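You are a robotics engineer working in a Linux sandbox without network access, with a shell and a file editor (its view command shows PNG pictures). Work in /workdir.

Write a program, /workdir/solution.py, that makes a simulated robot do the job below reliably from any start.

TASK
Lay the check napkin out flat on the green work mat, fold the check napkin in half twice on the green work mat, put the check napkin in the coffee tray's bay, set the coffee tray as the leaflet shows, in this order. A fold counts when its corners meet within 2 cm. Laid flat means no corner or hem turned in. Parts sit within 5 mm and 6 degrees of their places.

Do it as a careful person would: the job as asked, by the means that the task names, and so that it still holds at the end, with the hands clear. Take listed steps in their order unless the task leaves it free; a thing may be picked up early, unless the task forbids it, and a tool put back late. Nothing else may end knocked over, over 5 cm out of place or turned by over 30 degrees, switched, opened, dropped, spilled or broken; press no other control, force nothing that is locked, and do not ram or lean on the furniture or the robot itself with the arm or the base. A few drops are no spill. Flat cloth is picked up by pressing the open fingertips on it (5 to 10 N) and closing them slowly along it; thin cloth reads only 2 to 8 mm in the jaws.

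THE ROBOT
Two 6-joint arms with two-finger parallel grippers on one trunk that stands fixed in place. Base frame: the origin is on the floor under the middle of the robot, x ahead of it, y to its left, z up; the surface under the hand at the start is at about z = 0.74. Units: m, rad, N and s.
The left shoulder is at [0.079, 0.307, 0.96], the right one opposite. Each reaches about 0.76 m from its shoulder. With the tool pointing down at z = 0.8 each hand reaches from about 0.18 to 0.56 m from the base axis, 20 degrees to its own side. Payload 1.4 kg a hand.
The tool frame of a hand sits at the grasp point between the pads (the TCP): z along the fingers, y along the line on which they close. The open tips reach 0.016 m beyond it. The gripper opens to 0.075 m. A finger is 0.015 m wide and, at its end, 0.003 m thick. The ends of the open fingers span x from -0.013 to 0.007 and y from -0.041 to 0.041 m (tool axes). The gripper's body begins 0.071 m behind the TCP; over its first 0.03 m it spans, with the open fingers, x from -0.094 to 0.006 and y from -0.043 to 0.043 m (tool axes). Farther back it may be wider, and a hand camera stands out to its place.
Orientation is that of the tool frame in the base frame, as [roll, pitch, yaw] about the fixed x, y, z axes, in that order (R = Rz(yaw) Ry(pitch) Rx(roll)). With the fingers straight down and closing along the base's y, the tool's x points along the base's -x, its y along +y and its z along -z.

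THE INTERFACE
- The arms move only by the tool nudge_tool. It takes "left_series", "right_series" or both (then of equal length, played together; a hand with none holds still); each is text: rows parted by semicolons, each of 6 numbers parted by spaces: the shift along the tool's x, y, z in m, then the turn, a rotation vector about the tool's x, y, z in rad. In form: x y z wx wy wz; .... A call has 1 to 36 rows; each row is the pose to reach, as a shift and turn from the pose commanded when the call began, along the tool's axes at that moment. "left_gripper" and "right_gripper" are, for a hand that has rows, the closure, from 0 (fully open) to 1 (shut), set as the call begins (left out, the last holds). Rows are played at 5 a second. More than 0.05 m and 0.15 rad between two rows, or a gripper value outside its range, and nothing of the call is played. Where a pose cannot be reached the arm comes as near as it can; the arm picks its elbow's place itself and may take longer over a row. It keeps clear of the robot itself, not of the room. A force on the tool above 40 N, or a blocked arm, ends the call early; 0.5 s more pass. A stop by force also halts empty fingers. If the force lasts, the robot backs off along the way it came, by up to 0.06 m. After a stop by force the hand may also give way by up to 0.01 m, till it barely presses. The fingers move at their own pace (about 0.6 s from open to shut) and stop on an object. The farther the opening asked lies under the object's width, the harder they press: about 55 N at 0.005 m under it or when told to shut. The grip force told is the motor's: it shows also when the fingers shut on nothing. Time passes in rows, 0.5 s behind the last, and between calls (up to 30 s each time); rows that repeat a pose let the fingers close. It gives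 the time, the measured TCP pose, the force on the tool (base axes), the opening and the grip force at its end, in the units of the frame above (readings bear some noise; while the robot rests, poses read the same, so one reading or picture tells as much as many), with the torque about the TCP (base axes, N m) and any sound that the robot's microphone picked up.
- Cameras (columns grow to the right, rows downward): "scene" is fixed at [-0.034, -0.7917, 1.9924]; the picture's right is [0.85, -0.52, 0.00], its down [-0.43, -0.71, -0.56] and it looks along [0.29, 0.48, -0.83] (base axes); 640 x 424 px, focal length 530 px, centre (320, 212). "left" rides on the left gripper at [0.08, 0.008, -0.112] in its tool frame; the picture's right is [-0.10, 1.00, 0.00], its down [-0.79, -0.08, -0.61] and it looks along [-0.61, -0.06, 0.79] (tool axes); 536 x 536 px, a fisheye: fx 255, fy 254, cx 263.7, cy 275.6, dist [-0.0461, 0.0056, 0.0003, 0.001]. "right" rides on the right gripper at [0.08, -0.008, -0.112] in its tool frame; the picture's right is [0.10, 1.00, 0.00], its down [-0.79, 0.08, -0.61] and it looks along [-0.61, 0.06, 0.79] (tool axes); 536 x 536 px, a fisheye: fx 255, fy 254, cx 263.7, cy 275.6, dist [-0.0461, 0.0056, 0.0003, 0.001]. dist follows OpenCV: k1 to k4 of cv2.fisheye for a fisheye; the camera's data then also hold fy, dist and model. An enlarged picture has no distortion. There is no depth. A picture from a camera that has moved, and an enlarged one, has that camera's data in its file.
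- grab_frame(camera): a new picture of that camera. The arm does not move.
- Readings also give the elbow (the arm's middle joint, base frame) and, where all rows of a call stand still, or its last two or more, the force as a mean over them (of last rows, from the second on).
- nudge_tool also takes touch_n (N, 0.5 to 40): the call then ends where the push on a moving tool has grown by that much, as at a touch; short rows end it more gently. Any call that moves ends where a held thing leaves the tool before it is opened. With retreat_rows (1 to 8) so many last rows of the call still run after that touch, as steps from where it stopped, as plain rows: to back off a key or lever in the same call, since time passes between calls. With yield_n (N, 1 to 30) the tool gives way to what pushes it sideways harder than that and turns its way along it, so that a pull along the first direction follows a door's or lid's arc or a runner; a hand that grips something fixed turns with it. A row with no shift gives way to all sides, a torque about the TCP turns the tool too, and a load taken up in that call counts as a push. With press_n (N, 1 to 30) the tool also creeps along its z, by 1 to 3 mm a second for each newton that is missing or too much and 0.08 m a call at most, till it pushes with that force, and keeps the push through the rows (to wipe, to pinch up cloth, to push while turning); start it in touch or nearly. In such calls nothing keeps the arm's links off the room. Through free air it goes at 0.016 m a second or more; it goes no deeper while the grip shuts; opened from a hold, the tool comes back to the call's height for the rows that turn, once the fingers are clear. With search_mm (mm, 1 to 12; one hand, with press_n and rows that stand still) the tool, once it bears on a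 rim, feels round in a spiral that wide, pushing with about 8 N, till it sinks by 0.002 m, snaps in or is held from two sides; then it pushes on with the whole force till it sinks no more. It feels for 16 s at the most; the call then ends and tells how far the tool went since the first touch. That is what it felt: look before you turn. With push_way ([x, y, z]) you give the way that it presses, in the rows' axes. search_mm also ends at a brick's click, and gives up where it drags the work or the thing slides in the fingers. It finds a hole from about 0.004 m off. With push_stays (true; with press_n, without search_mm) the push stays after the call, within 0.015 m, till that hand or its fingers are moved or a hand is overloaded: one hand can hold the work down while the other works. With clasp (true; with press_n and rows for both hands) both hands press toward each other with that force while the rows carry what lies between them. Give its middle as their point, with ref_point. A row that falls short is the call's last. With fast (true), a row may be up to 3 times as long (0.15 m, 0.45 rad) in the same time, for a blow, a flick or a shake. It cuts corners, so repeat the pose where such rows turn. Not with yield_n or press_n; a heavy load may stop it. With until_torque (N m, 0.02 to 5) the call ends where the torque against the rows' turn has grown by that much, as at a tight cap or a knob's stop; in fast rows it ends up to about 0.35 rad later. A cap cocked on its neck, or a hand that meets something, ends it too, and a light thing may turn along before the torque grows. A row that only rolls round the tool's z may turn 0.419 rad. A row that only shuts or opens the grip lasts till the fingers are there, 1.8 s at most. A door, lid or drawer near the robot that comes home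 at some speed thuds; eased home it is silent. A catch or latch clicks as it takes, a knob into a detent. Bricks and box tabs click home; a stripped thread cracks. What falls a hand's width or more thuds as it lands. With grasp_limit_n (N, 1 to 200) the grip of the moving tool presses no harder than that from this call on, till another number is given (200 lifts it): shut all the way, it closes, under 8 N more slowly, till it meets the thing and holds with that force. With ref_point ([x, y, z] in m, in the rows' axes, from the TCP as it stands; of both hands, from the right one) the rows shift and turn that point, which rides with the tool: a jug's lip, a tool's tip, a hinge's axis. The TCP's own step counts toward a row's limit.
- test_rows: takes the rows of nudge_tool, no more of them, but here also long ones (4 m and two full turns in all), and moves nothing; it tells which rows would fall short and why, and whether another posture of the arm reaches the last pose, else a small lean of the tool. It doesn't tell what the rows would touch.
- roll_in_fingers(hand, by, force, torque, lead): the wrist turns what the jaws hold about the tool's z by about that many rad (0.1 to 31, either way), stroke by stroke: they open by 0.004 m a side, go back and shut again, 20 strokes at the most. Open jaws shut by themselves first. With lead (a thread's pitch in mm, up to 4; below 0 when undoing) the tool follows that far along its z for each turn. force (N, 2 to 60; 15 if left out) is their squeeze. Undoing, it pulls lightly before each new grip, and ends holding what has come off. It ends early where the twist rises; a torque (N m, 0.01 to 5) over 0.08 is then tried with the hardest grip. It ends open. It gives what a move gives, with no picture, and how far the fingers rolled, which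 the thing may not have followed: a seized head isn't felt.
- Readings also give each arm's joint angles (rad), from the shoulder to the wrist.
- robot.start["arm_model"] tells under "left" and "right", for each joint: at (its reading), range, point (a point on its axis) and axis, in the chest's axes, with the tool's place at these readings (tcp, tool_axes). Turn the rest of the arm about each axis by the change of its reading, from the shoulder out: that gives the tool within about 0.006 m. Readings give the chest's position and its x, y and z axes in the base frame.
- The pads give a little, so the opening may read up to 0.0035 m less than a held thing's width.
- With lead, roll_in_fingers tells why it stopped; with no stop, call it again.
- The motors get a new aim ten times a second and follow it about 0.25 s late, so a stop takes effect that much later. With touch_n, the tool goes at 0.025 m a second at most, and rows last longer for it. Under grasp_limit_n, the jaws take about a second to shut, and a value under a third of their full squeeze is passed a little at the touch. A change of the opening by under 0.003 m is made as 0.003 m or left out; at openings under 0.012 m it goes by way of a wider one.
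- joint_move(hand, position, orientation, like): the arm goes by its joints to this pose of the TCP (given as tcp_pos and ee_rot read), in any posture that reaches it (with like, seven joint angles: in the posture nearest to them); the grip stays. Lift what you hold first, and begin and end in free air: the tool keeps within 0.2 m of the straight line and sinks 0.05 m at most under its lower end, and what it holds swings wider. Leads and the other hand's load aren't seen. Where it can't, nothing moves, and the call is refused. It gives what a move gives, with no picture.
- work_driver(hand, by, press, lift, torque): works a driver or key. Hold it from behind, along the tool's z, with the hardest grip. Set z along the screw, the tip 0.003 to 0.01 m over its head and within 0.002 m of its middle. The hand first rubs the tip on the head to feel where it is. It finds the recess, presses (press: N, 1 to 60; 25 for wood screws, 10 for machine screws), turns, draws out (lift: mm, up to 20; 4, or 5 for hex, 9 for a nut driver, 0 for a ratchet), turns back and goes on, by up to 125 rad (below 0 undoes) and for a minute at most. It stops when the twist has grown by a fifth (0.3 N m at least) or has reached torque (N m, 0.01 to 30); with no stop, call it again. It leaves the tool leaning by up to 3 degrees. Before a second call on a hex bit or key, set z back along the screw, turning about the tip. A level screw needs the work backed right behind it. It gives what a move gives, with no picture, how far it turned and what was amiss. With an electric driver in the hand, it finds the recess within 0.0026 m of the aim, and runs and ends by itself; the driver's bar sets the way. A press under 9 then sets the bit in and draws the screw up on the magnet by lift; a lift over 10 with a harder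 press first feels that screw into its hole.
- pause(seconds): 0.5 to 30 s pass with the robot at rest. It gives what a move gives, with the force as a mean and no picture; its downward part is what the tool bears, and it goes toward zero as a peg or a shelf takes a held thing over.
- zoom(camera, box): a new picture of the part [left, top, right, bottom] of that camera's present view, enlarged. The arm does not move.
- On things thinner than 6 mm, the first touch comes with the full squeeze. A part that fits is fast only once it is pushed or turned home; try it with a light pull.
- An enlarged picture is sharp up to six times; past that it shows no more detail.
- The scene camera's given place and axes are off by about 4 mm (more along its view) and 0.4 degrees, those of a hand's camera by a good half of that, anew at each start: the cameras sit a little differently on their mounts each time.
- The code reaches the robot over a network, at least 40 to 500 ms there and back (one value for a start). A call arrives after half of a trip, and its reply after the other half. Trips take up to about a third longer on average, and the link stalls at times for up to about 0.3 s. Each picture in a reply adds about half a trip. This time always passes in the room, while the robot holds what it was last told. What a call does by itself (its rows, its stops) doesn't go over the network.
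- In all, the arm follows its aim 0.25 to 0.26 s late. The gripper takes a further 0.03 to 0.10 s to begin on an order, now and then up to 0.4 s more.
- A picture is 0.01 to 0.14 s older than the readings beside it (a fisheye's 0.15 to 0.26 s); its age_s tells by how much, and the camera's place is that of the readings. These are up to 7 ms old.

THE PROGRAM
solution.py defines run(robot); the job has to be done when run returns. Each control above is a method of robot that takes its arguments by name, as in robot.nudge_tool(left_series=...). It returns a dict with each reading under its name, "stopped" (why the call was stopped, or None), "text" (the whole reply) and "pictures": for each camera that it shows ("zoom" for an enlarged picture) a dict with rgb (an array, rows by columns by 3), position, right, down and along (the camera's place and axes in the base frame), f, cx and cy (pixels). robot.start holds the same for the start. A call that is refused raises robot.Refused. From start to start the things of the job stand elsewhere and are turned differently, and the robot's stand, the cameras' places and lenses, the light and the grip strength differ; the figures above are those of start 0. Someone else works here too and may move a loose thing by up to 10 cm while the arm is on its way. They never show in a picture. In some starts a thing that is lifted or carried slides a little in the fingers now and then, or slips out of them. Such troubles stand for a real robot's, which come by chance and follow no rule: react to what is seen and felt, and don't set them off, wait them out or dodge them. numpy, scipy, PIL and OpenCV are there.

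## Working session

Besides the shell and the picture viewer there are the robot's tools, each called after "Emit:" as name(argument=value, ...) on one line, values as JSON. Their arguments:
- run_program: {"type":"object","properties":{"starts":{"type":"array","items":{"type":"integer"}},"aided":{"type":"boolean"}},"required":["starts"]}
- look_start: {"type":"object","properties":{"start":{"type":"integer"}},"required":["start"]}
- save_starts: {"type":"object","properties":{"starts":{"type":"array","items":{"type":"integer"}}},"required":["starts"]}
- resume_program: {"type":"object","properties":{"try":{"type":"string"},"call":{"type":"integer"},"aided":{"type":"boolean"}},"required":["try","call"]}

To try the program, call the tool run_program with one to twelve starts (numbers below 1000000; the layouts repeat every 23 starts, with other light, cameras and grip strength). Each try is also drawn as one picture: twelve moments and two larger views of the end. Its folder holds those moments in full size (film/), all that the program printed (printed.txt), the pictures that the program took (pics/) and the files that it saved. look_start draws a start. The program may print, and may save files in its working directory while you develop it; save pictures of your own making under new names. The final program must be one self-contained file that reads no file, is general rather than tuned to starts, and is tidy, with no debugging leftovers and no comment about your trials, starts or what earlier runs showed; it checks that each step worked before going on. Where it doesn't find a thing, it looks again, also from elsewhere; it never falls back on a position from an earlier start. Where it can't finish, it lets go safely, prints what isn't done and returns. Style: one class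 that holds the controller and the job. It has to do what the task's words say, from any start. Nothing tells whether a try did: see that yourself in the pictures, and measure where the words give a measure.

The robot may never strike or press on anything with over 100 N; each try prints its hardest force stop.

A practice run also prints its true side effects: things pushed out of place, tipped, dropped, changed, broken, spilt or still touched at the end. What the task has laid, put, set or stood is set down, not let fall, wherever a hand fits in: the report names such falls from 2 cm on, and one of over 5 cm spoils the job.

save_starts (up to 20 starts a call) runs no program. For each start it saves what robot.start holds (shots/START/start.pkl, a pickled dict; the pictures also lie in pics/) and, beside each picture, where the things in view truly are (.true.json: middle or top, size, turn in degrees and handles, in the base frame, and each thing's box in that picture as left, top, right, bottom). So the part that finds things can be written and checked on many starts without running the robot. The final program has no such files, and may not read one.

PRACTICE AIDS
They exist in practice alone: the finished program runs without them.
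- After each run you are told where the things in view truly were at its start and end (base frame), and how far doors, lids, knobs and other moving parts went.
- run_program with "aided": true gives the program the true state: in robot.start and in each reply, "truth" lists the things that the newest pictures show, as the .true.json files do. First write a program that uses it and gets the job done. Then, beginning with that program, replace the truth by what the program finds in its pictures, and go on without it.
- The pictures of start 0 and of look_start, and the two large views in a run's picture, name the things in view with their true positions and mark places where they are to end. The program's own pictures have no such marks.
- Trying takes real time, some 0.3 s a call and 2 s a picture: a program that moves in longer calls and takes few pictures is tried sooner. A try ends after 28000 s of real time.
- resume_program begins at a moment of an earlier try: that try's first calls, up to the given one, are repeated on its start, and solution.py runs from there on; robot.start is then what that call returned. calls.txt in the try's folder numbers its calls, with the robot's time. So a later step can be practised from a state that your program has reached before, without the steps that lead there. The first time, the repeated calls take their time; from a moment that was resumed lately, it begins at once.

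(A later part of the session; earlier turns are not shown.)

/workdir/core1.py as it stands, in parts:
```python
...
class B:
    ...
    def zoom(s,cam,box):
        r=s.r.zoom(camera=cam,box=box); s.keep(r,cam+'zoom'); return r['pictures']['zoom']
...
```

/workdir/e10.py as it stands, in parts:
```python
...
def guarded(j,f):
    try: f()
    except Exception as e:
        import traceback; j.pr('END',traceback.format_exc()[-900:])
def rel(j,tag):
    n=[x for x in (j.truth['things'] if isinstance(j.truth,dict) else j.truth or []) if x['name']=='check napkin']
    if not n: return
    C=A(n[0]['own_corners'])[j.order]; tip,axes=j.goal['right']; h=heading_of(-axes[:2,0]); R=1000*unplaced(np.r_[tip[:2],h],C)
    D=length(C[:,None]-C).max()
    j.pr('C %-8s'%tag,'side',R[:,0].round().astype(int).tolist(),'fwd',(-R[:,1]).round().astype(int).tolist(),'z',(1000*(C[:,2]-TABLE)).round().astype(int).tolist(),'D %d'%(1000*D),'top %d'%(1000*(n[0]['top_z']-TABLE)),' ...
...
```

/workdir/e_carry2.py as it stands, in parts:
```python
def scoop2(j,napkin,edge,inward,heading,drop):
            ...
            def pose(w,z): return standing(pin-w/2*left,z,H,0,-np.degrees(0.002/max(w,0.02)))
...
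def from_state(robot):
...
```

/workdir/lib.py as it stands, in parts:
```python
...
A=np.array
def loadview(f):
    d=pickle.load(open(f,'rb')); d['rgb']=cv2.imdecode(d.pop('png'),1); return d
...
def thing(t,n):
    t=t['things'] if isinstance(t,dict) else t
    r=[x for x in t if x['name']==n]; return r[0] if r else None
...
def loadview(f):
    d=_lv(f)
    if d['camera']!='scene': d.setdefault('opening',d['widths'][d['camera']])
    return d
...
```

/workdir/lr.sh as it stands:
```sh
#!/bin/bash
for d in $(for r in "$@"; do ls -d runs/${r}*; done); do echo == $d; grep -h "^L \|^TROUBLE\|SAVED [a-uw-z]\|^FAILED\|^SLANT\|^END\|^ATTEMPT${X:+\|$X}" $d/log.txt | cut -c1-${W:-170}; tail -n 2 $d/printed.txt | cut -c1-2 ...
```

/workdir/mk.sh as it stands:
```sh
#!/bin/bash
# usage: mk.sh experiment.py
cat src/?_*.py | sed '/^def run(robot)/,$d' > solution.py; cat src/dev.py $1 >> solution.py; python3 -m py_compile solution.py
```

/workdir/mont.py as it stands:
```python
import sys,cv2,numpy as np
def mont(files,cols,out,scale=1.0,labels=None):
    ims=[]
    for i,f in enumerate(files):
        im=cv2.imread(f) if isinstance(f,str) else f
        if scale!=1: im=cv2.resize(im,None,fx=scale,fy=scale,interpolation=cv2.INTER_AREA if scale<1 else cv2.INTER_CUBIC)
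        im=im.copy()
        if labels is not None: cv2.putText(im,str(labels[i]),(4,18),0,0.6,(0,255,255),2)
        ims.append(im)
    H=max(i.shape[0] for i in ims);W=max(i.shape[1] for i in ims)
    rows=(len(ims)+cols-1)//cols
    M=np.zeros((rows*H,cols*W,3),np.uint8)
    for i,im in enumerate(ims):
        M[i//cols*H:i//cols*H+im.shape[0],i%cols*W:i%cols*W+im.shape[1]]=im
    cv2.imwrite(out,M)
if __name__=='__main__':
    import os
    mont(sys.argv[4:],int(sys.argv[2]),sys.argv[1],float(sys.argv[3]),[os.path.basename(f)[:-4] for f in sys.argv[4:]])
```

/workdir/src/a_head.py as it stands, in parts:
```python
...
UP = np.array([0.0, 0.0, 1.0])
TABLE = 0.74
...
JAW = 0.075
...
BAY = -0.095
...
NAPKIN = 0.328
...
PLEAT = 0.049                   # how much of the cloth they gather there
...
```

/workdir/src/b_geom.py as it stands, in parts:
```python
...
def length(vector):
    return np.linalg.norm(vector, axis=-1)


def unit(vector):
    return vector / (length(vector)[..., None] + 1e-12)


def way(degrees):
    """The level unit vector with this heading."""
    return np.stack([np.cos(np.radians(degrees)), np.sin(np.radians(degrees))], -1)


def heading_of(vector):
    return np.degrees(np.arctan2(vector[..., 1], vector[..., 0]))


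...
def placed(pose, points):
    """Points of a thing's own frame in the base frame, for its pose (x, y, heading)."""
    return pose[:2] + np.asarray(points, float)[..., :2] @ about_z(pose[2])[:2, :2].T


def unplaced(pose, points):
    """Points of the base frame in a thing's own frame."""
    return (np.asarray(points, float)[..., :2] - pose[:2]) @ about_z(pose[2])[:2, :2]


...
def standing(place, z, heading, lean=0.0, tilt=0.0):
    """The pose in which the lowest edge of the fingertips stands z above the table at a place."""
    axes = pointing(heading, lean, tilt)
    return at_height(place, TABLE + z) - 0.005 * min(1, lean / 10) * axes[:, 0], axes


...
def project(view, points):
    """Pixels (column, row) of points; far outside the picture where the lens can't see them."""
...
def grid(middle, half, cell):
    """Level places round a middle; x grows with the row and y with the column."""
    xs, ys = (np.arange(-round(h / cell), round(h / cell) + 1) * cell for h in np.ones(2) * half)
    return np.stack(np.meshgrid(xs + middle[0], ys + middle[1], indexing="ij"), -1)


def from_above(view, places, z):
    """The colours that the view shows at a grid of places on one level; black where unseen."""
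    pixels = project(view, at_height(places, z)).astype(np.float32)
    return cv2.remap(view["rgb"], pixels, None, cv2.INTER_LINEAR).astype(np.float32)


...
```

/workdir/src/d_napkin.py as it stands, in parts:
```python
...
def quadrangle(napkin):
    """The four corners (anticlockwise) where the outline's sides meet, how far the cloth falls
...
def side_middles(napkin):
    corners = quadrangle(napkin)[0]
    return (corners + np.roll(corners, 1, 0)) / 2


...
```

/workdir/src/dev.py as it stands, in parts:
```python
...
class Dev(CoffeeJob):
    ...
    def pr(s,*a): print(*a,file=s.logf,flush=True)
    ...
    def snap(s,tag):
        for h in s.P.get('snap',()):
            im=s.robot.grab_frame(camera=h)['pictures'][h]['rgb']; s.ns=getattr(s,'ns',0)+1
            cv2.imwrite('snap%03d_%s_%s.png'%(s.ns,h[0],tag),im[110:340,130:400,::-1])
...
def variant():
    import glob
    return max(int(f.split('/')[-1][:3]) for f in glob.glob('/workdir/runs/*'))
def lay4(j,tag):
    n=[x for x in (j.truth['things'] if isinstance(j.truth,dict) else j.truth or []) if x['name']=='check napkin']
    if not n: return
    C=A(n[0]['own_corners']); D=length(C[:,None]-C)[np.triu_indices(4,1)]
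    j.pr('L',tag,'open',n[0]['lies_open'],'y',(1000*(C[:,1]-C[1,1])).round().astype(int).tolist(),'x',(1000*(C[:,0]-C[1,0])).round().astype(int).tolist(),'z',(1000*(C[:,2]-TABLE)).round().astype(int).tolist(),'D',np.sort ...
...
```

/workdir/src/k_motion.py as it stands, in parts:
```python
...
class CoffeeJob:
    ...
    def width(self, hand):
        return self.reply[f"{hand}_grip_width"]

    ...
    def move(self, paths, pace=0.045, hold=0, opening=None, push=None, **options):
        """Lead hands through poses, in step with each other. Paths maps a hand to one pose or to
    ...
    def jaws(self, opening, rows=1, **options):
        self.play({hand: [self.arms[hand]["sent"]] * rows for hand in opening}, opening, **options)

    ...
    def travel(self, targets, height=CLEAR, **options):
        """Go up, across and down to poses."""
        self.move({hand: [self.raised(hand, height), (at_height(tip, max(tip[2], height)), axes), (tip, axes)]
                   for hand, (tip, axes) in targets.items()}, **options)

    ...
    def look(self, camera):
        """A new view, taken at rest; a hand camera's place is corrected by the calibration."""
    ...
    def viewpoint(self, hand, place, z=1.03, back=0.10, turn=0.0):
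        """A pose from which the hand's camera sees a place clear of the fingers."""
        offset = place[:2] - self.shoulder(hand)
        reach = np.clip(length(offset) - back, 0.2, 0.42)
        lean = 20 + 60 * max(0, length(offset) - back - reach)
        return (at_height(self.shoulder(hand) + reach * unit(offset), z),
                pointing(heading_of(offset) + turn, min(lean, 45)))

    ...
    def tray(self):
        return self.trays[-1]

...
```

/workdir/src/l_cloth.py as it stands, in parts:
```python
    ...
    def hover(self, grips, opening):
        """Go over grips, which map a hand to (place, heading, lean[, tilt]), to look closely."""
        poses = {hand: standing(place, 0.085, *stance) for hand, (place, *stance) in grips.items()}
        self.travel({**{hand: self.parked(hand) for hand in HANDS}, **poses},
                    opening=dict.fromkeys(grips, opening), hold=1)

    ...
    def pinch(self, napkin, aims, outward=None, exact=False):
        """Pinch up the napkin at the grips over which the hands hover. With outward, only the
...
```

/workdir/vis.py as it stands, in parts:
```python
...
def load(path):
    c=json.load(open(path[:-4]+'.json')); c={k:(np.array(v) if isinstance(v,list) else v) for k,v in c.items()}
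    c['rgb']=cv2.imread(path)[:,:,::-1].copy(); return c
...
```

```bash
cd /workdir && ls -d runs/067* && grep -h "^L \|^NAP\|^SK\|^Q" runs/067*/log.txt | cut -c1-200 | head -20; grep -ln "def deskew\|def unskew\|skew" e*.py; cat ex.py; cat e_cloth.py
```

```text
runs/067_start6
NAP look [[0.269, 0.03, 0.744], [0.589, 0.045, 0.741], [0.615, -0.289, 0.741], [0.284, -0.295, 0.741]] 0.97 0.753
QUAD area 1.02 [[0.281, -0.296], [0.616, -0.287], [0.594, 0.046], [0.267, 0.023]] short [0.008 0.005 0.003 0.006] stray 0.005 sides [0.319 0.335 0.334 0.328] skew -0.004
NAP  [[0.269, 0.03, 0.744], [0.589, 0.045, 0.741], [0.615, -0.289, 0.741], [0.284, -0.295, 0.741]] 0.97 0.753
NAP  [[0.269, 0.03, 0.744], [0.589, 0.044, 0.741], [0.615, -0.289, 0.741], [0.284, -0.295, 0.741]] 0.97 0.753
NAP  [[0.269, 0.03, 0.744], [0.589, 0.044, 0.741], [0.615, -0.289, 0.741], [0.284, -0.295, 0.741]] 0.97 0.753
NAP  [[0.269, 0.03, 0.744], [0.589, 0.044, 0.741], [0.615, -0.289, 0.741], [0.283, -0.296, 0.741]] 0.97 0.753
NAP  [[0.267, 0.03, 0.744], [0.584, 0.048, 0.741], [0.615, -0.287, 0.741], [0.283, -0.296, 0.741]] 0.97 0.753
NAP look [[0.267, 0.03, 0.744], [0.585, 0.047, 0.741], [0.615, -0.287, 0.741], [0.283, -0.296, 0.741]] 0.97 0.753
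QUAD area 1.01 [[0.282, -0.296], [0.616, -0.285], [0.591, 0.049], [0.266, 0.023]] short [0.006 0.005 0.004 0.005] stray 0.005 sides [0.319 0.334 0.334 0.325] skew -0.003
NAP  [[0.267, 0.03, 0.744], [0.585, 0.047, 0.741], [0.615, -0.287, 0.741], [0.283, -0.296, 0.741]] 0.97 0.753
NAP  [[0.267, 0.03, 0.744], [0.585, 0.047, 0.741], [0.615, -0.287, 0.741], [0.283, -0.296, 0.741]] 0.97 0.753
NAP  [[0.267, 0.03, 0.744], [0.585, 0.047, 0.741], [0.615, -0.287, 0.741], [0.283, -0.296, 0.741]] 0.97 0.753
NAP  [[0.264, 0.029, 0.744], [0.586, 0.047, 0.741], [0.613, -0.287, 0.741], [0.28, -0.302, 0.741]] 0.98 0.752
NAP  [[0.261, 0.028, 0.744], [0.582, 0.052, 0.741], [0.615, -0.283, 0.742], [0.282, -0.3, 0.741]] 0.98 0.753
NAP look [[0.261, 0.028, 0.744], [0.582, 0.051, 0.741], [0.615, -0.283, 0.742], [0.282, -0.3, 0.741]] 0.98 0.753
QUAD area 1.02 [[0.282, -0.3], [0.615, -0.281], [0.587, 0.053], [0.261, 0.022]] short [0.005 0.004 0.003 0.005] stray 0.003 sides [0.323 0.334 0.335 0.328] skew 0.001
NAP  [[0.261, 0.028, 0.744], [0.582, 0.051, 0.741], [0.615, -0.283, 0.742], [0.282, -0.3, 0.741]] 0.98 0.753
NAP  [[0.261, 0.028, 0.744], [0.582, 0.051, 0.741], [0.615, -0.283, 0.742], [0.282, -0.3, 0.741]] 0.98 0.753
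NAP  [[0.261, 0.028, 0.744], [0.582, 0.051, 0.741], [0.614, -0.283, 0.742], [0.281, -0.301, 0.741]] 0.98 0.753
NAP  [[0.253, 0.022, 0.744], [0.585, 0.053, 0.741], [0.611, -0.282, 0.742], [0.279, -0.309, 0.741]] 1.0 0.75
def begin(robot):
    j=Dev(robot); j.survey(); j.clear_the_mat(); return j
def guarded(j,f):
    try: f()
    except Exception as e:
        import traceback; j.pr('END',traceback.format_exc()[-900:])
def baylook(j,tag):
    n=j.napkin_in_bay(); j.lay4(tag)
    if n:
        f=j.folds_in(n); j.pr('L bay folds',f,(1000*(unplaced(j.tray,quadrangle(n)[0])-[BAY,0])).round().astype(int).tolist())
        im=cv2.resize(np.ascontiguousarray(n['rgb'][::-1,::-1,::-1]).astype(np.uint8),None,fx=2,fy=2); cv2.imwrite('top%03d.png'%j.nv,im)
def run(robot):
    j=Dev(robot); j.P={'steps':10}
    def f():
        j.survey(); j.clear_the_mat(); j.do_napkin(); baylook(j,'bay'); j.save('bay')
        j.slide_tray(j.beside); baylook(j,'beside')
    guarded(j,f)
```

```bash
cd /workdir && ls runs/100_start43 | tr '\n' ' ' | cut -c1-900; ls runs/100_start43/film; cat snaps.py; cat lib.py | head -40
```

```text
calls.txt film film.png log.txt pics printed.txt solution.py state_bay.pkl state_v12.pkl state_v15.pkl state_v18.pkl state_v21.pkl state_v24.pkl state_v27.pkl state_v9.pkl top009.png top012.png top015.png top018.png top021.png top024.png top027.png top029.png top032.png view001.pkl view002.pkl view003.pkl view004.pkl view005.pkl view006.pkl view007.pkl view008.pkl view009.pkl view010.pkl view011.pkl view012.pkl view013.pkl view014.pkl view015.pkl view016.pkl view017.pkl view018.pkl view019.pkl view020.pkl view021.pkl view022.pkl view023.pkl view024.pkl view025.pkl view026.pkl view027.pkl view028.pkl view029.pkl view030.pkl view031.pkl view032.pkl 
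00_0s.png
01_23s.png
02_43s.png
03_66s.png
04_85s.png
05_106s.png
06_131s.png
07_168s.png
08_200s.png
09_251s.png
10_295s.png
11_366s.png
import cv2,glob,sys
from mont import mont
fs=[f for d in sys.argv[2:] for p in('snap','top') for f in sorted(glob.glob(glob.glob(f'runs/{d}*')[0]+f'/{p}*.png'))]
sz=cv2.imread(fs[0]).shape[1::-1] if "snap" in fs[0] else (270,230)
import os; K=float(os.environ.get("K",.8))
def ld(f):
    im=cv2.imread(f); return cv2.resize(im[70:-70,45:-45],sz,interpolation=cv2.INTER_AREA) if '/top' in f else im
mont([cv2.resize(ld(f),None,fx=K,fy=K,interpolation=cv2.INTER_AREA) for f in fs],int(sys.argv[1]),"v/a.png",1,[f[5:8]+f.split('/')[-1][4:-4] for f in fs])
import glob,pickle,json
src=''.join(open(f).read() for f in sorted(glob.glob('/workdir/src/?_*.py')))
exec(src)
np.set_printoptions(precision=4,suppress=True,linewidth=170)
from mont import mont
A=np.array
def loadview(f):
    d=pickle.load(open(f,'rb')); d['rgb']=cv2.imdecode(d.pop('png'),1); return d
def things(st): return json.load(open(f'/workdir/shots/{st%23}/pics/000_scene.true.json'))['things']
def thing(t,n):
    t=t['things'] if isinstance(t,dict) else t
    r=[x for x in t if x['name']==n]; return r[0] if r else None
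class Fake:
    def __init__(s,st): s.start=pickle.load(open(f'/workdir/shots/{st}/start.pkl','rb'))
    def grab_frame(s,camera): return s.start
_lv=loadview
def loadview(f):
    d=_lv(f)
    if d['camera']!='scene': d.setdefault('opening',d['widths'][d['camera']])
    return d
def bgr(rgb): return np.ascontiguousarray(rgb[::-1,::-1,::-1]).astype(np.uint8)
def limits(v):
    out=[]
    for n,h in(('coffee tray',TRAY_HALF),('crockery tray',CROCKERY_HALF)):
        t=thing(v['truth'],n) if v.get('truth') else None
        if t: out.append((A([*t['centre'][:2],t['yaw']+90]),h+0.008))
    return out
def draw(n,k=1.5):
    rgb=n['rgb'].copy(); rgb[~n['free']]*=0.5; im=cv2.resize(bgr(rgb),None,fx=k,fy=k); top=n['places'][-1,-1]
    px=lambda p:tuple(int(x) for x in np.rint(((top-A(p)[:2])[::-1]/CELL+.5)*k-.5))
    return im,px
```

```bash
cd /workdir && cat > t70.py <<'E'
from lib import *
ims=[];names=[]
for d in ('100_start39','100_start41','100_start42','100_start43'):
    fs=sorted(glob.glob(f'runs/{d}/view*.pkl'))
    vs=[f for f in fs if pickle.load(open(f,'rb'))['by']=='napkin_in_bay']
    for f in vs[-2:]:
        v=loadview(f); t=thing(v['truth'],'check napkin'); p=project(v,A(t['centre'])[None])[0].astype(int)
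        im=v['rgb'][max(p[1]-85,0):p[1]+85,max(p[0]-95,0):p[0]+95,::-1]
        ims.append(cv2.resize(im,(342,306),interpolation=cv2.INTER_CUBIC)); names.append(d[-2:]+f[-7:-4])
mont(ims,4,'v/a.png',1,names)
E
python3 t70.py
```

```text
(no output)
```

View /workdir/v/a.png

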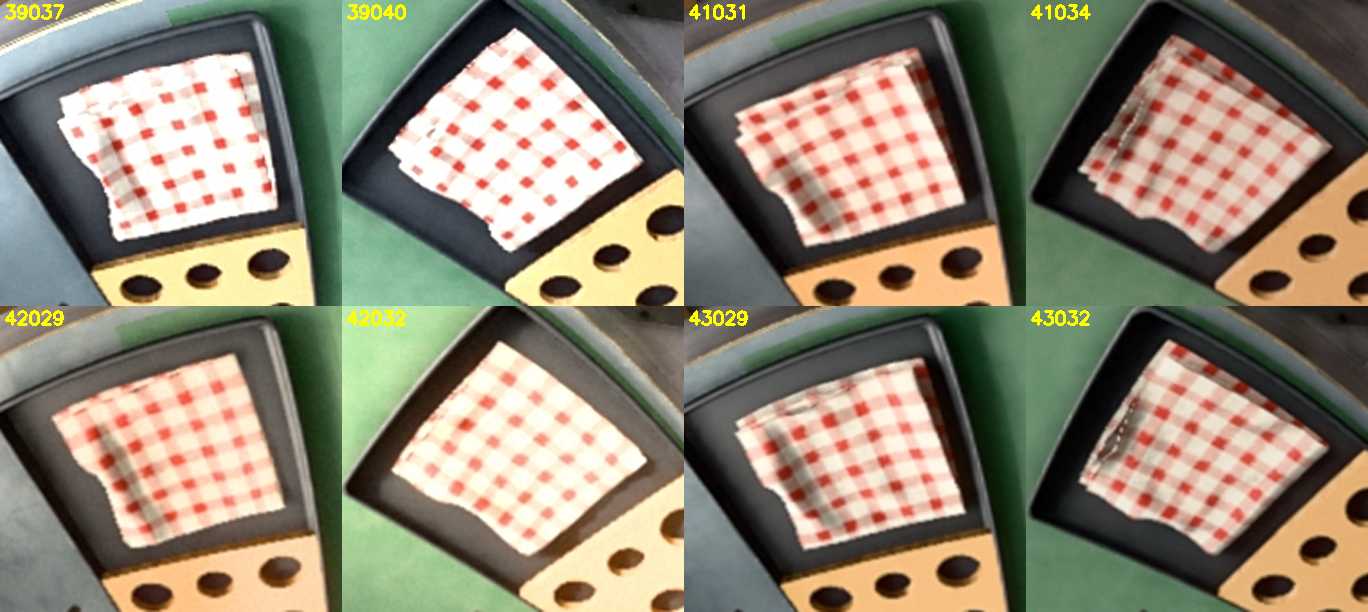

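```bash
cd /workdir && cat > e_carry3.py <<'E'
def carry3(j,napkin):
    P=j.P; z=P.get('z',0.05); hand='right'; off=P.get('off',0.045); dev=P.get('dev',30); j.pr('L',P)
    folds, hems = sorted(side_middles(napkin), key=lambda middle: middle[0])[::3]
    heading = heading_of(hems - folds) + 90; inward=way(heading+90); hems=hems-off*way(heading)
    grip = scoop2(j,napkin, hems, inward, heading,P.get('drop',0.0045)); rel(j,'scooped')
    H=j.tray[2]; left=way(H+90); back=way(H+90-dev)
    end = placed(j.tray, [BAY-off, 0]) - (NAPKIN / 4 - PLEAT) * left
    rim = end + 0.19 * back
    j.move({hand: standing(grip + [0.015, 0], z, heading)}, pace=0.022); rel(j,'lifted')
    turned = grip + min(length(rim - grip) / 2, 0.1) * unit(rim - grip) + [0.04, 0]
    j.move({hand: [standing(turned, z, (heading + 2 * H) / 3),standing(rim,z,H),standing(end+0.02*back,z,H)]},pace=0.022); rel(j,'over')
    j.move({hand: standing(end,P.get('low',0.022),H)},pace=0.015); rel(j,'down')
    j.jaws({hand: P.get('open',0.06)}); rel(j,'open')
    j.move({hand: standing(end,0.07,H)}); rel(j,'away')
    j.travel({hand: j.viewpoint(hand, placed(j.tray,[BAY,0]), 0.96)},hold=1); v=j.look(hand); j.lay4('bay')
    im=from_above(v,grid(placed(j.tray,[BAY,0]),0.15,0.001),TABLE+0.01)[::-1,::-1,::-1].astype(np.uint8).copy(); cv2.imwrite('snap001_bay.png',im)
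STATES=[('101_start48',24),('101_start44',25)]
VAR={104:dict(),105:dict(),106:dict(off=0.06,dev=40),107:dict(off=0.06,dev=40)}
def run(robot):
    j,n=from_state(robot); j.P=VAR[variant()]
    guarded(j,lambda:carry3(j,n))
E
cat ex.py e_carry.py e_carry2.py e_carry3.py > e10.py; ./mk.sh e10.py; grep -n "t+0.4\|-t)<" e_carry2.py
```

```text
41:        if abs(float(l.split()[-1])-t+0.4)<0.6: break
```

Emit:
resume_program(try="101_start48", call=158, aided=true)

```text
start 48: the program ran to its end; ended at 317 s after 22 calls; force stops 0; side effects: none; picture: runs/104_start48/film.png
truly, at the start (base frame, m): check napkin middle [0.481, -0.065, 0.763], its own corners [[0.52, 0.063, 0.743], [0.489, -0.054, 0.74], [0.372, -0.16, 0.741], [0.527, -0.074, 0.751]], 20% lying open; coffee tray's bay top [0.444, -0.341, 0.746], turned -85.0 degrees; coffee tray middle [0.539, -0.333, 0.75], turned -85.0 degrees; blue coffee beaker middle [0.368, 0.288, 0.771], turned -85.0 degrees; blue coffee beaker middle [0.46, 0.21, 0.771], turned -85.0 degrees; cream pourer middle [0.545, 0.218, 0.778], turned -85.0 degrees; small tumbler middle [0.538, 0.302, 0.782], turned -85.0 degrees; small tumbler middle [0.629, 0.225, 0.782], turned -85.0 degrees; yellow sugar pot middle [0.453, 0.295, 0.77], turned -85.0 degrees; sugar pot lid middle [0.375, 0.203, 0.759], turned -85.0 degrees; crockery tray middle [0.499, 0.256, 0.746], turned -85.0 degrees
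truly, at the end (base frame, m): check napkin middle [0.387, -0.481, 0.757], its own corners [[0.341, -0.597, 0.75], [0.329, -0.597, 0.747], [0.32, -0.586, 0.747], [0.436, -0.386, 0.741]], 28% lying open; green work mat top [0.52, -0.05, 0.74], turned 0.0 degrees; coffee tray's bay top [0.4, -0.521, 0.746], turned -89.0 degrees; coffee tray middle [0.495, -0.519, 0.75], turned -89.0 degrees; blue coffee beaker middle [0.368, 0.288, 0.771], turned -85.0 degrees; blue coffee beaker middle [0.46, 0.21, 0.771], turned -85.0 degrees; cream pourer middle [0.545, 0.218, 0.778], turned -85.0 degrees; small tumbler middle [0.538, 0.302, 0.782], turned -85.0 degrees; small tumbler middle [0.629, 0.225, 0.782], turned -85.0 degrees; yellow sugar pot middle [0.453, 0.295, 0.77], turned -85.0 degrees; sugar pot lid middle [0.375, 0.203, 0.759], turned -85.0 degrees; crockery tray middle [0.499, 0.256, 0.746], turned -85.0 degrees
```

Emit:
resume_program(try="101_start44", call=155, aided=true)

```text
start 44: the program ran to its end; ended at 314 s after 22 calls; force stops 0; side effects: none; picture: runs/105_start44/film.png
truly, at the start (base frame, m): check napkin middle [0.48, 0.084, 0.764], its own corners [[0.519, 0.213, 0.743], [0.489, 0.096, 0.74], [0.37, -0.002, 0.747], [0.528, 0.073, 0.758]], 21% lying open; green work mat top [0.52, 0.1, 0.74], turned 0.0 degrees; coffee tray's bay top [0.413, -0.095, 0.746], turned -91.0 degrees; coffee tray middle [0.508, -0.097, 0.75], turned -91.0 degrees; blue coffee beaker middle [0.346, 0.502, 0.771], turned -87.0 degrees; blue coffee beaker middle [0.435, 0.422, 0.771], turned -87.0 degrees; cream pourer middle [0.52, 0.426, 0.778], turned -87.0 degrees; small tumbler middle [0.516, 0.511, 0.782], turned -87.0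 degrees; small tumbler middle [0.605, 0.431, 0.782], turned -87.0 degrees; yellow sugar pot middle [0.431, 0.507, 0.77], turned -87.0 degrees; sugar pot lid middle [0.351, 0.417, 0.759], turned -87.0 degrees; crockery tray middle [0.476, 0.466, 0.746], turned -87.0 degrees
truly, at the end (base frame, m): check napkin middle [0.4, -0.424, 0.752], its own corners [[0.331, -0.506, 0.751], [0.345, -0.506, 0.78], [0.321, -0.497, 0.77], [0.344, -0.509, 0.756]], 25% lying open; green work mat top [0.52, 0.1, 0.74], turned 0.0 degrees; coffee tray's bay top [0.409, -0.444, 0.746], turned -88.0 degrees; coffee tray middle [0.504, -0.441, 0.75], turned -88.0 degrees; blue coffee beaker middle [0.346, 0.502, 0.771], turned -87.0 degrees; blue coffee beaker middle [0.435, 0.422, 0.771], turned -87.0 degrees; cream pourer middle [0.52, 0.426, 0.778], turned -87.0 degrees; small tumbler middle [0.516, 0.511, 0.782], turned -87.0 degrees; small tumbler middle [0.605, 0.431, 0.782], turned -87.0 degrees; yellow sugar pot middle [0.431, 0.507, 0.77], turned -87.0 degrees; sugar pot lid middle [0.351, 0.417, 0.759], turned -87.0 degrees; crockery tray middle [0.476, 0.466, 0.746], turned -87.0 degrees
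```

```bash
cd /workdir; W=165 X="^C " ./lr.sh 104 105
```

```text
== runs/104_start48
L from 101_start48 24 279.7
L {}
C before   side [-32, -35, -39, -28] fwd [8, 12, 16, 17] z [1, 2, 3, 10] D 13 top 12 w 0.054
C scooped  side [-40, -24, -33, -28] fwd [22, 19, 17, 9] z [5, 24, 25, 26] D 27 top 38 w 0.0027
C lifted   side [-48, -29, -37, -26] fwd [21, 9, 8, 7] z [3, 62, 60, 65] D 67 top 75 w 0.0027
C over     side [62, -33, -39, -27] fwd [-147, 5, 5, 5] z [1, 64, 61, 68] D 192 top 77 w 0.0027
C down     side [82, -31, -37, -26] fwd [-173, 7, 8, 7] z [1, 39, 36, 42] D 219 top 51 w 0.0027
C open     side [81, -37, -28, -20] fwd [-173, 26, 37, 35] z [1, 7, 8, 20] D 236 top 47 w 0.0602
C away     side [81, -37, -28, -16] fwd [-173, 26, 37, 37] z [1, 7, 7, 10] D 236 top 47 w 0.0602
L bay open 0.28 y [0, 0, 11, 211] x [12, 0, -9, 107] z [10, 7, 7, 1] D [12, 14, 24, 231, 232, 237] top 47 hz 220 t 315.9
== runs/105_start44
L from 101_start44 25 281.1
L {}
C before   side [-33, -21, -44, -28] fwd [20, 22, 10, 14] z [1, 2, 4, 7] D 25 top 17 w 0.0536
C scooped  side [-15, -17, -45, -16] fwd [12, 4, -14, -1] z [15, 23, 27, 47] D 41 top 47 w 0.0028
C lifted   side [-17, -15, -43, -14] fwd [9, 5, -18, -5] z [59, 61, 60, 87] D 41 top 86 w 0.0028
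C over     side [-25, -16, -45, -13] fwd [14, 8, -13, -2] z [57, 60, 59, 85] D 42 top 84 w 0.0028
C down     side [-25, -16, -45, -13] fwd [15, 8, -13, -3] z [28, 32, 32, 58] D 42 top 58 w 0.0028
C open     side [-36, -23, -46, -22] fwd [24, 27, 14, 24] z [11, 16, 30, 40] D 32 top 40 w 0.06
C away     side [-36, -23, -46, -22] fwd [24, 27, 14, 24] z [11, 16, 30, 40] D 32 top 40 w 0.06
L bay open 0.25 y [0, 0, 9, -3] x [-14, 0, -24, -1] z [11, 40, 30, 16] D [14, 23, 24, 28, 29, 32] top 40 hz 219 t 313.2
```

```bash
cd /workdir
cat > e_carry3.py <<'E'
def rel2(j,tag):
    n=[x for x in (j.truth['things'] if isinstance(j.truth,dict) else j.truth or []) if x['name']=='check napkin']
    if not n: return
    C=A(n[0]['own_corners'])[j.order]; c=A(n[0]['centre']); h=heading_of((C.mean(0)-c)[:2]); R=1000*unplaced(np.r_[C.mean(0)[:2],h+45],C)
    j.pr('C %-8s'%tag,'side',R[:,1].round().astype(int).tolist(),'fwd',R[:,0].round().astype(int).tolist(),'z',(1000*(C[:,2]-TABLE)).round().astype(int).tolist(),'D %d'%(1000*length(C[:,None]-C).max()),'top %d'%(1000*(n[0]['top_z']-TABLE)),'w',j.width('right'),'dir %d'%h,'open',n[0]['lies_open'])
def shot(j):
    hand='right'; j.travel({hand: j.viewpoint(hand, placed(j.tray,[BAY,0]), 0.96)},hold=1); v=j.look(hand); rel2(j,'bay')
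    im=from_above(v,grid(placed(j.tray,[BAY,0]),0.15,0.001),TABLE+0.01)[::-1,::-1,::-1].astype(np.uint8).copy(); cv2.imwrite('snap999_bay.png',im[15:-15,15:-15])
def side(j,tag):
    v=j.look('scene'); p=project(v,j.pose('right')[0][None]-A([0,0,.05]))[0].astype(int)
    im=j.robot.zoom(camera='scene',box=[int(p[0]-60),int(p[1]-55),int(p[0]+60),int(p[1]+55)])['pictures']['zoom']['rgb']; j.ns=getattr(j,'ns',0)+1
    cv2.imwrite('snap%03d_z_%s.png'%(j.ns,tag),cv2.resize(im[...,::-1],(270,230),interpolation=cv2.INTER_AREA))
def carryM(j,napkin):
    P=j.P; hand='right'; j.pr('L',P); d=P.get('d',0.026)
    corners=quadrangle(napkin)[0]; k=(corners@way(135)).argmax(); M=corners[k]; heading=heading_of(corners[k-2]-M)
    grips={hand:(M+d*way(heading),heading,0)}
    j.hover(grips,P.get('w',JAW)); rel2(j,'before'); j.pinch(napkin,grips); rel2(j,'gripped'); grip=j.goal[hand][0][:2]
    H=j.tray[2]+45; bay=placed(j.tray,[BAY,0]); L=NAPKIN/2**.5-d; end=bay-(L-NAPKIN/8**.5)*way(H)
    j.move({hand:[standing(grip+0.02*way(heading),0.09,heading),standing(grip+0.1*way(heading),0.19,heading),standing(grip+0.16*way(heading),L+0.04,heading)]},pace=0.025); rel2(j,'hung'); side(j,'hung')
    j.move({hand:standing(end+(L+0.02)*way(H),L+0.04,H)},pace=0.03,hold=2); rel2(j,'over'); j.snap('over')
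    j.move({hand:[standing(end+(L-0.01)*way(H),L,H),standing(end+0.1*way(H),0.11,H)]},pace=0.025); rel2(j,'half'); side(j,'half')
    j.move({hand:[standing(end+0.03*way(H),0.05,H),standing(end,0.02,H)]},pace=0.02); rel2(j,'down'); j.snap('down')
    j.jaws({hand:JAW}); rel2(j,'open'); j.move({hand:standing(end,0.07,H)}); shot(j)
STATES=[('101_start48',24),('101_start44',25)]
def run(robot):
    j,n=from_state(robot); j.P=dict(snap=['right'])
    guarded(j,lambda:carryM(j,n))
E
cat ex.py e_carry.py e_carry2.py e_carry3.py > e10.py; ./mk.sh e10.py; grep -n "def standing" -A8 src/b_geom.py;  grep -n "def pointing" -A8 src/b_geom.py
```

```text
58:def standing(place, z, heading, lean=0.0, tilt=0.0):
59-    """The pose in which the lowest edge of the fingertips stands z above the table at a place."""
60-    axes = pointing(heading, lean, tilt)
61-    return at_height(place, TABLE + z) - 0.005 * min(1, lean / 10) * axes[:, 0], axes
62-
63-
64-def forward(arm, joints):
65-    """TCP, tool axes, joint points and joint axes as the motors read them, for rows of angles."""
66-    turn = np.tile(np.eye(3), (len(joints), 1, 1))
52:def pointing(heading, lean=0.0, tilt=0.0):
53-    """Tool axes: fingers down and closing across the heading; the tips lean ahead and tilt left."""
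54-    return (about_z(heading) @ rotation([np.radians(tilt), 0, 0]) @ rotation([0, -np.radians(lean), 0])
55-            @ np.diag([-1.0, 1.0, -1.0]))
56-
57-
58-def standing(place, z, heading, lean=0.0, tilt=0.0):
59-    """The pose in which the lowest edge of the fingertips stands z above the table at a place."""
60-    axes = pointing(heading, lean, tilt)
```

Emit:
resume_program(try="101_start48", call=158, aided=true)

```text
start 48: the program ran to its end; ended at 322 s after 26 calls; force stops 0; side effects: none; picture: runs/106_start48/film.png
truly, at the start (base frame, m): check napkin middle [0.481, -0.065, 0.763], its own corners [[0.52, 0.063, 0.743], [0.489, -0.054, 0.74], [0.372, -0.16, 0.741], [0.527, -0.074, 0.751]], 20% lying open; coffee tray's bay top [0.444, -0.341, 0.746], turned -85.0 degrees; coffee tray middle [0.539, -0.333, 0.75], turned -85.0 degrees; blue coffee beaker middle [0.368, 0.288, 0.771], turned -85.0 degrees; blue coffee beaker middle [0.46, 0.21, 0.771], turned -85.0 degrees; cream pourer middle [0.545, 0.218, 0.778], turned -85.0 degrees; small tumbler middle [0.538, 0.302, 0.782], turned -85.0 degrees; small tumbler middle [0.629, 0.225, 0.782], turned -85.0 degrees; yellow sugar pot middle [0.453, 0.295, 0.77], turned -85.0 degrees; sugar pot lid middle [0.375, 0.203, 0.759], turned -85.0 degrees; crockery tray middle [0.499, 0.256, 0.746], turned -85.0 degrees
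truly, at the end (base frame, m): check napkin middle [0.395, -0.526, 0.762], its own corners [[0.457, -0.443, 0.747], [0.471, -0.448, 0.748], [0.483, -0.466, 0.747], [0.434, -0.436, 0.747]], 21% lying open; green work mat top [0.52, -0.05, 0.74], turned 0.0 degrees; coffee tray's bay top [0.4, -0.521, 0.746], turned -89.0 degrees; coffee tray middle [0.495, -0.519, 0.75], turned -89.0 degrees; blue coffee beaker middle [0.368, 0.288, 0.771], turned -85.0 degrees; blue coffee beaker middle [0.46, 0.21, 0.771], turned -85.0 degrees; cream pourer middle [0.545, 0.218, 0.778], turned -85.0 degrees; small tumbler middle [0.538, 0.302, 0.782], turned -85.0 degrees; small tumbler middle [0.629, 0.225, 0.782], turned -85.0 degrees; yellow sugar pot middle [0.453, 0.295, 0.77], turned -85.0 degrees; sugar pot lid middle [0.375, 0.203, 0.759], turned -85.0 degrees; crockery tray middle [0.499, 0.256, 0.746], turned -85.0 degrees
```

```bash
cd /workdir; W=165 X="^C " ./lr.sh 106; K=1 python3 snaps.py 4 106
```

```text
== runs/106_start48
L from 101_start48 24 279.7
L {'snap': ['right']}
C before   side [1, -1, -5, 6] fwd [-5, -1, 3, 4] z [1, 2, 3, 10] D 13 top 12 w 0.075 dir -42 open 0.26
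C gripped  side [1, -3, -4, 5] fwd [-4, -3, 2, 5] z [1, 1, 3, 4] D 11 top 42 w 0.003 dir -41 open 0.21
C hung     side [19, -3, -13, -3] fwd [-1, -12, -2, 16] z [92, 105, 113, 132] D 48 top 274 w 0.003 dir -50 open 0.11
C over     side [20, -12, -11, 2] fwd [11, -27, -3, 19] z [88, 98, 102, 119] D 52 top 276 w 0.003 dir 42 open 0.1
C half     side [20, -19, -14, 13] fwd [17, -27, -2, 12] z [16, 26, 23, 12] D 59 top 141 w 0.003 dir 42 open 0.12
C down     side [25, -20, -9, 4] fwd [15, -19, -1, 6] z [7, 7, 8, 8] D 56 top 55 w 0.003 dir 50 open 0.19
C open     side [26, -20, -10, 4] fwd [14, -19, -1, 6] z [7, 7, 8, 7] D 57 top 52 w 0.075 dir 49 open 0.21
C bay      side [26, -20, -10, 4] fwd [14, -19, -1, 6] z [7, 7, 8, 7] D 57 top 52 w 0.075 dir 49 open 0.21
```

View /workdir/v/a.png

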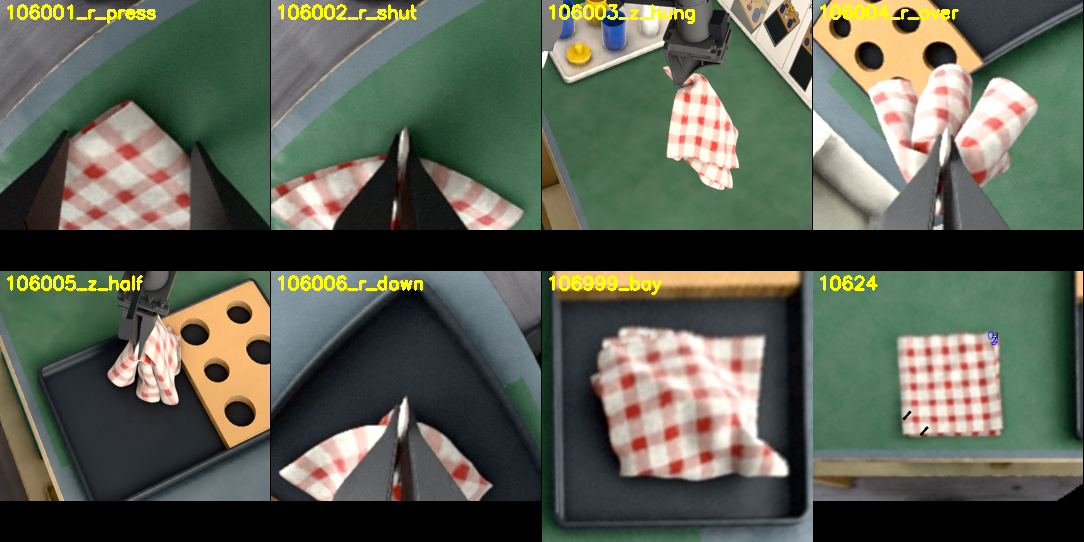

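```bash
cd /workdir && python3 - <<'E'
s=open('e_carry3.py').read()
s=s.replace("STATES=[","""def dragM(j,napkin):
    P=j.P; hand='right'; j.pr('L',P); d=P.get('d',0.026); z=P.get('z',0.034)
    corners=quadrangle(napkin)[0]; k=(corners@way(135)).argmax(); M=corners[k]; heading=heading_of(corners[k-2]-M)
    grips={hand:(M+d*way(heading),heading,0)}
    j.hover(grips,P.get('w',JAW)); rel2(j,'before'); j.pinch(napkin,grips); rel2(j,'gripped'); grip=j.goal[hand][0][:2]; j.snap('grip')
    H=j.tray[2]; bay=placed(j.tray,[BAY,0]); end=bay-(NAPKIN/8**.5-d)*way(H+45); R=0.135; pivot=grip+R*way(heading)
    j.move({hand:[standing(pivot-(R+0.02*s)*way(heading+s*(80-heading)),0.012+s*(z-0.012),heading+s*(80-heading)) for s in np.linspace(1/6,1,6)]},pace=0.018); rel2(j,'turned'); j.snap('turned')
    j.move({hand:standing(end+0.13*way(H+45),z,H+80)},pace=0.02); rel2(j,'on rim'); side(j,'rim')
    j.move({hand:[standing(end+0.06*way(H+45),z,H+60),standing(end+0.015*way(H+45),z,H+50),standing(end,0.016,H+48)]},pace=0.02); rel2(j,'down'); j.snap('down')
    j.jaws({hand:P.get('open',0.05)}); rel2(j,'open'); j.move({hand:standing(end,0.07,H+45)}); j.snap('away'); shot(j)
STATES=[""").replace("lambda:carryM","lambda:dragM")
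open('e_carry3.py','w').write(s)
E
cat ex.py e_carry.py e_carry2.py e_carry3.py > e10.py; ./mk.sh e10.py
```

```text
(no output)
```

Emit:
resume_program(try="101_start48", call=158, aided=true)

```text
start 48: the program ran to its end; ended at 317 s after 23 calls; force stops 0; side effects: none; picture: runs/107_start48/film.png
truly, at the start (base frame, m): check napkin middle [0.481, -0.065, 0.763], its own corners [[0.52, 0.063, 0.743], [0.489, -0.054, 0.74], [0.372, -0.16, 0.741], [0.527, -0.074, 0.751]], 20% lying open; coffee tray's bay top [0.444, -0.341, 0.746], turned -85.0 degrees; coffee tray middle [0.539, -0.333, 0.75], turned -85.0 degrees; blue coffee beaker middle [0.368, 0.288, 0.771], turned -85.0 degrees; blue coffee beaker middle [0.46, 0.21, 0.771], turned -85.0 degrees; cream pourer middle [0.545, 0.218, 0.778], turned -85.0 degrees; small tumbler middle [0.538, 0.302, 0.782], turned -85.0 degrees; small tumbler middle [0.629, 0.225, 0.782], turned -85.0 degrees; yellow sugar pot middle [0.453, 0.295, 0.77], turned -85.0 degrees; sugar pot lid middle [0.375, 0.203, 0.759], turned -85.0 degrees; crockery tray middle [0.499, 0.256, 0.746], turned -85.0 degrees
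truly, at the end (base frame, m): check napkin middle [0.386, -0.515, 0.752], its own corners [[0.436, -0.418, 0.753], [0.442, -0.416, 0.75], [0.443, -0.418, 0.747], [0.44, -0.417, 0.747]], 23% lying open; green work mat top [0.52, -0.05, 0.74], turned 0.0 degrees; coffee tray's bay top [0.4, -0.521, 0.746], turned -89.0 degrees; coffee tray middle [0.495, -0.519, 0.75], turned -89.0 degrees; blue coffee beaker middle [0.368, 0.288, 0.771], turned -85.0 degrees; blue coffee beaker middle [0.46, 0.21, 0.771], turned -85.0 degrees; cream pourer middle [0.545, 0.218, 0.778], turned -85.0 degrees; small tumbler middle [0.538, 0.302, 0.782], turned -85.0 degrees; small tumbler middle [0.629, 0.225, 0.782], turned -85.0 degrees; yellow sugar pot middle [0.453, 0.295, 0.77], turned -85.0 degrees; sugar pot lid middle [0.375, 0.203, 0.759], turned -85.0 degrees; crockery tray middle [0.499, 0.256, 0.746], turned -85.0 degrees
```

```bash
cd /workdir; W=165 X="^C " ./lr.sh 107; K=1 python3 snaps.py 5 107
```

```text
== runs/107_start48
L from 101_start48 24 279.7
L {'snap': ['right']}
C before   side [1, -1, -5, 6] fwd [-5, -1, 3, 4] z [1, 2, 3, 10] D 13 top 12 w 0.075 dir -42 open 0.26
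C gripped  side [2, -3, -4, 5] fwd [-4, -2, 2, 4] z [1, 1, 3, 5] D 10 top 43 w 0.003 dir -40 open 0.21
C turned   side [2, -2, -4, 4] fwd [-4, -3, 2, 4] z [1, 2, 3, 6] D 10 top 68 w 0.003 dir 76 open 0.19
C on rim   side [1, -3, -3, 5] fwd [-2, -1, 2, 2] z [1, 2, 4, 6] D 9 top 68 w 0.003 dir 95 open 0.2
C down     side [0, -2, -2, 4] fwd [0, -2, 1, 1] z [7, 7, 10, 12] D 7 top 50 w 0.003 dir 59 open 0.2
C open     side [0, -2, -2, 4] fwd [0, -1, 1, 0] z [7, 7, 10, 13] D 9 top 42 w 0.0503 dir 60 open 0.23
C bay      side [0, -2, -2, 4] fwd [0, -1, 1, 0] z [7, 7, 10, 13] D 9 top 41 w 0.0503 dir 60 open 0.23
```

View /workdir/v/a.png

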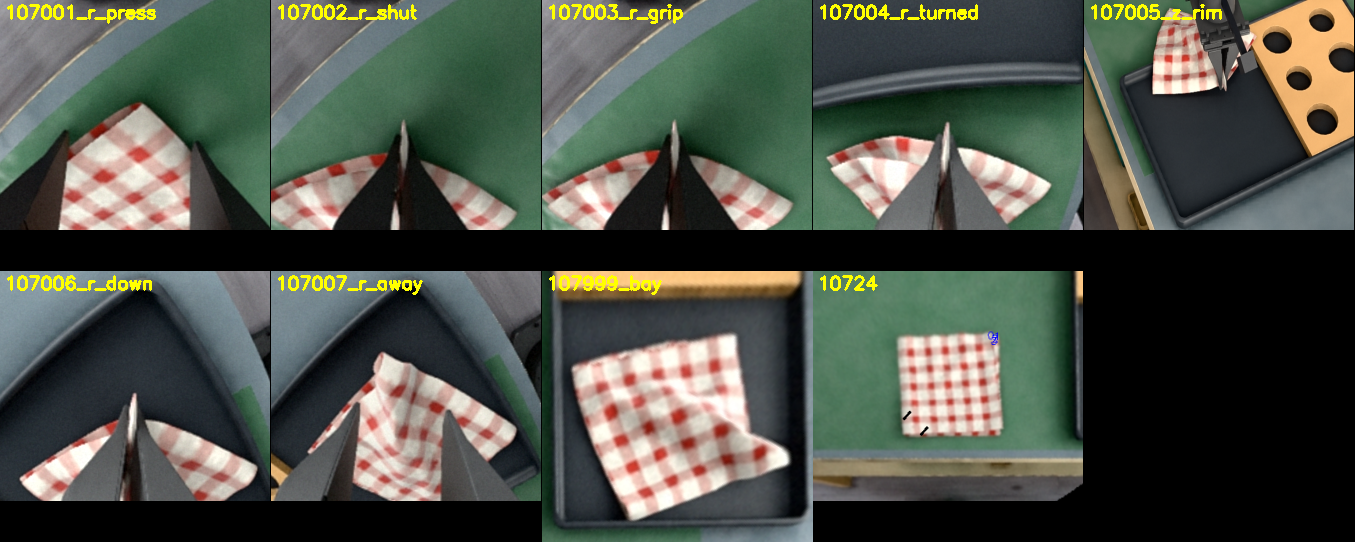

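```bash
cd /workdir
python3 - <<'E'
import numpy as np
def tr(W,th=90,L=0.135):
    for a,b in zip(W,W[1:]):
        a,b=np.array(a),np.array(b); n=50
        for i in range(n):
            d=(b-a)/n; ax=np.array([np.cos(np.radians(th)),np.sin(np.radians(th))])
            th+=np.degrees(-(ax[0]*d[1]-ax[1]*d[0])/L)
        print(round(th),end=' ')
    print()
e=(-.064,-.064)
tr([(.028,.028),(-.02,-.02),e],95)
tr([(.06,.05),(.035,-.035),e],95)
tr([(.06,.03),(.03,-.05),e],98)
E
python3 - <<'E'
s=open('/workdir/e_carry3.py').read()
a=s.index("    j.move({hand:standing(end+0.13*way(H+45),z,H+80)}"); b=s.index("STATES=[")
s=s[:a]+"""    T=lambda x,y:placed(j.tray,[BAY+x,y])
    j.move({hand:standing(T(.06,.04),z,H+85)},pace=0.02); rel2(j,'on rim')
    j.move({hand:[standing(T(.03,-.045),z,H+72),standing(end+0.02*way(H+15),z,H+50),standing(end,0.018,H+45)]},pace=0.02); rel2(j,'down'); j.snap('down')
    j.jaws({hand:P.get('open',0.016)}); rel2(j,'open'); at=end+P.get('at',0.022)*way(H+45)
    j.move({hand:standing(at,0.02,H+45)},pace=0.012); j.snap('at')
    j.move({hand:standing(at,0.008,H+45)},pace=0.012,push={hand:-7*UP},slips=True)
    for w in (0.04,0.06,0.075): j.move({hand:standing(at,0.008,H+45)},opening={hand:w},push={hand:-7*UP},slips=True)
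    j.snap('spread'); rel2(j,'spread')
    j.move({hand:standing(at,0.07,H+45)}); j.snap('away'); shot(j)
"""+s[b:]
open('/workdir/e_carry3.py','w').write(s)
E
cd /workdir; cat ex.py e_carry.py e_carry2.py e_carry3.py > e10.py; ./mk.sh e10.py
```

```text
76 65 
85 51 
85 51 
```

Emit:
resume_program(try="101_start44", call=155, aided=true)

```text
start 44: the program ran to its end; ended at 323 s after 28 calls; force stops 0; side effects: none; picture: runs/108_start44/film.png
truly, at the start (base frame, m): check napkin middle [0.48, 0.084, 0.764], its own corners [[0.519, 0.213, 0.743], [0.489, 0.096, 0.74], [0.37, -0.002, 0.747], [0.528, 0.073, 0.758]], 21% lying open; green work mat top [0.52, 0.1, 0.74], turned 0.0 degrees; coffee tray's bay top [0.413, -0.095, 0.746], turned -91.0 degrees; coffee tray middle [0.508, -0.097, 0.75], turned -91.0 degrees; blue coffee beaker middle [0.346, 0.502, 0.771], turned -87.0 degrees; blue coffee beaker middle [0.435, 0.422, 0.771], turned -87.0 degrees; cream pourer middle [0.52, 0.426, 0.778], turned -87.0 degrees; small tumbler middle [0.516, 0.511, 0.782], turned -87.0 degrees; small tumbler middle [0.605, 0.431, 0.782], turned -87.0 degrees; yellow sugar pot middle [0.431, 0.507, 0.77], turned -87.0 degrees; sugar pot lid middle [0.351, 0.417, 0.759], turned -87.0 degrees; crockery tray middle [0.476, 0.466, 0.746], turned -87.0 degrees
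truly, at the end (base frame, m): check napkin middle [0.419, -0.433, 0.755], its own corners [[0.48, -0.335, 0.747], [0.478, -0.352, 0.753], [0.495, -0.351, 0.749], [0.47, -0.34, 0.748]], 21% lying open; green work mat top [0.52, 0.1, 0.74], turned 0.0 degrees; coffee tray's bay top [0.416, -0.456, 0.746], turned -87.0 degrees; coffee tray middle [0.511, -0.451, 0.75], turned -87.0 degrees; blue coffee beaker middle [0.346, 0.502, 0.771], turned -87.0 degrees; blue coffee beaker middle [0.435, 0.422, 0.771], turned -87.0 degrees; cream pourer middle [0.52, 0.426, 0.778], turned -87.0 degrees; small tumbler middle [0.516, 0.511, 0.782], turned -87.0 degrees; small tumbler middle [0.605, 0.431, 0.782], turned -87.0 degrees; yellow sugar pot middle [0.431, 0.507, 0.77], turned -87.0 degrees; sugar pot lid middle [0.351, 0.417, 0.759], turned -87.0 degrees; crockery tray middle [0.476, 0.466, 0.746], turned -87.0 degrees
```

```bash
cd /workdir; W=165 X="^C " ./lr.sh 108; K=1 python3 snaps.py 5 108
```

```text
== runs/108_start44
L from 101_start44 25 281.1
L {'snap': ['right']}
C before   side [-2, 10, -12, 4] fwd [3, 6, -7, -2] z [1, 2, 4, 7] D 25 top 17 w 0.0748 dir -46 open 0.26
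C gripped  side [-2, 10, -14, 6] fwd [5, 5, -8, -2] z [1, 2, 3, 6] D 26 top 44 w 0.003 dir -42 open 0.21
C turned   side [-2, 10, -13, 5] fwd [5, 5, -7, -2] z [1, 2, 1, 5] D 26 top 66 w 0.0028 dir 81 open 0.2
C on rim   side [-3, 10, -12, 5] fwd [9, 8, -9, -7] z [1, 2, 2, 7] D 27 top 66 w 0.0028 dir 107 open 0.18
C down     side [-1, 10, -13, 4] fwd [11, 6, -10, -8] z [7, 8, 9, 13] D 27 top 52 w 0.0028 dir 52 open 0.19
C open     side [-1, 9, -13, 4] fwd [11, 7, -10, -8] z [7, 8, 9, 13] D 27 top 50 w 0.016 dir 52 open 0.19
C spread   side [-1, 9, -13, 4] fwd [10, 6, -9, -7] z [7, 8, 9, 13] D 26 top 45 w 0.0742 dir 54 open 0.2
C bay      side [-1, 10, -13, 4] fwd [9, 6, -9, -7] z [7, 8, 9, 13] D 27 top 44 w 0.0744 dir 55 open 0.21
```

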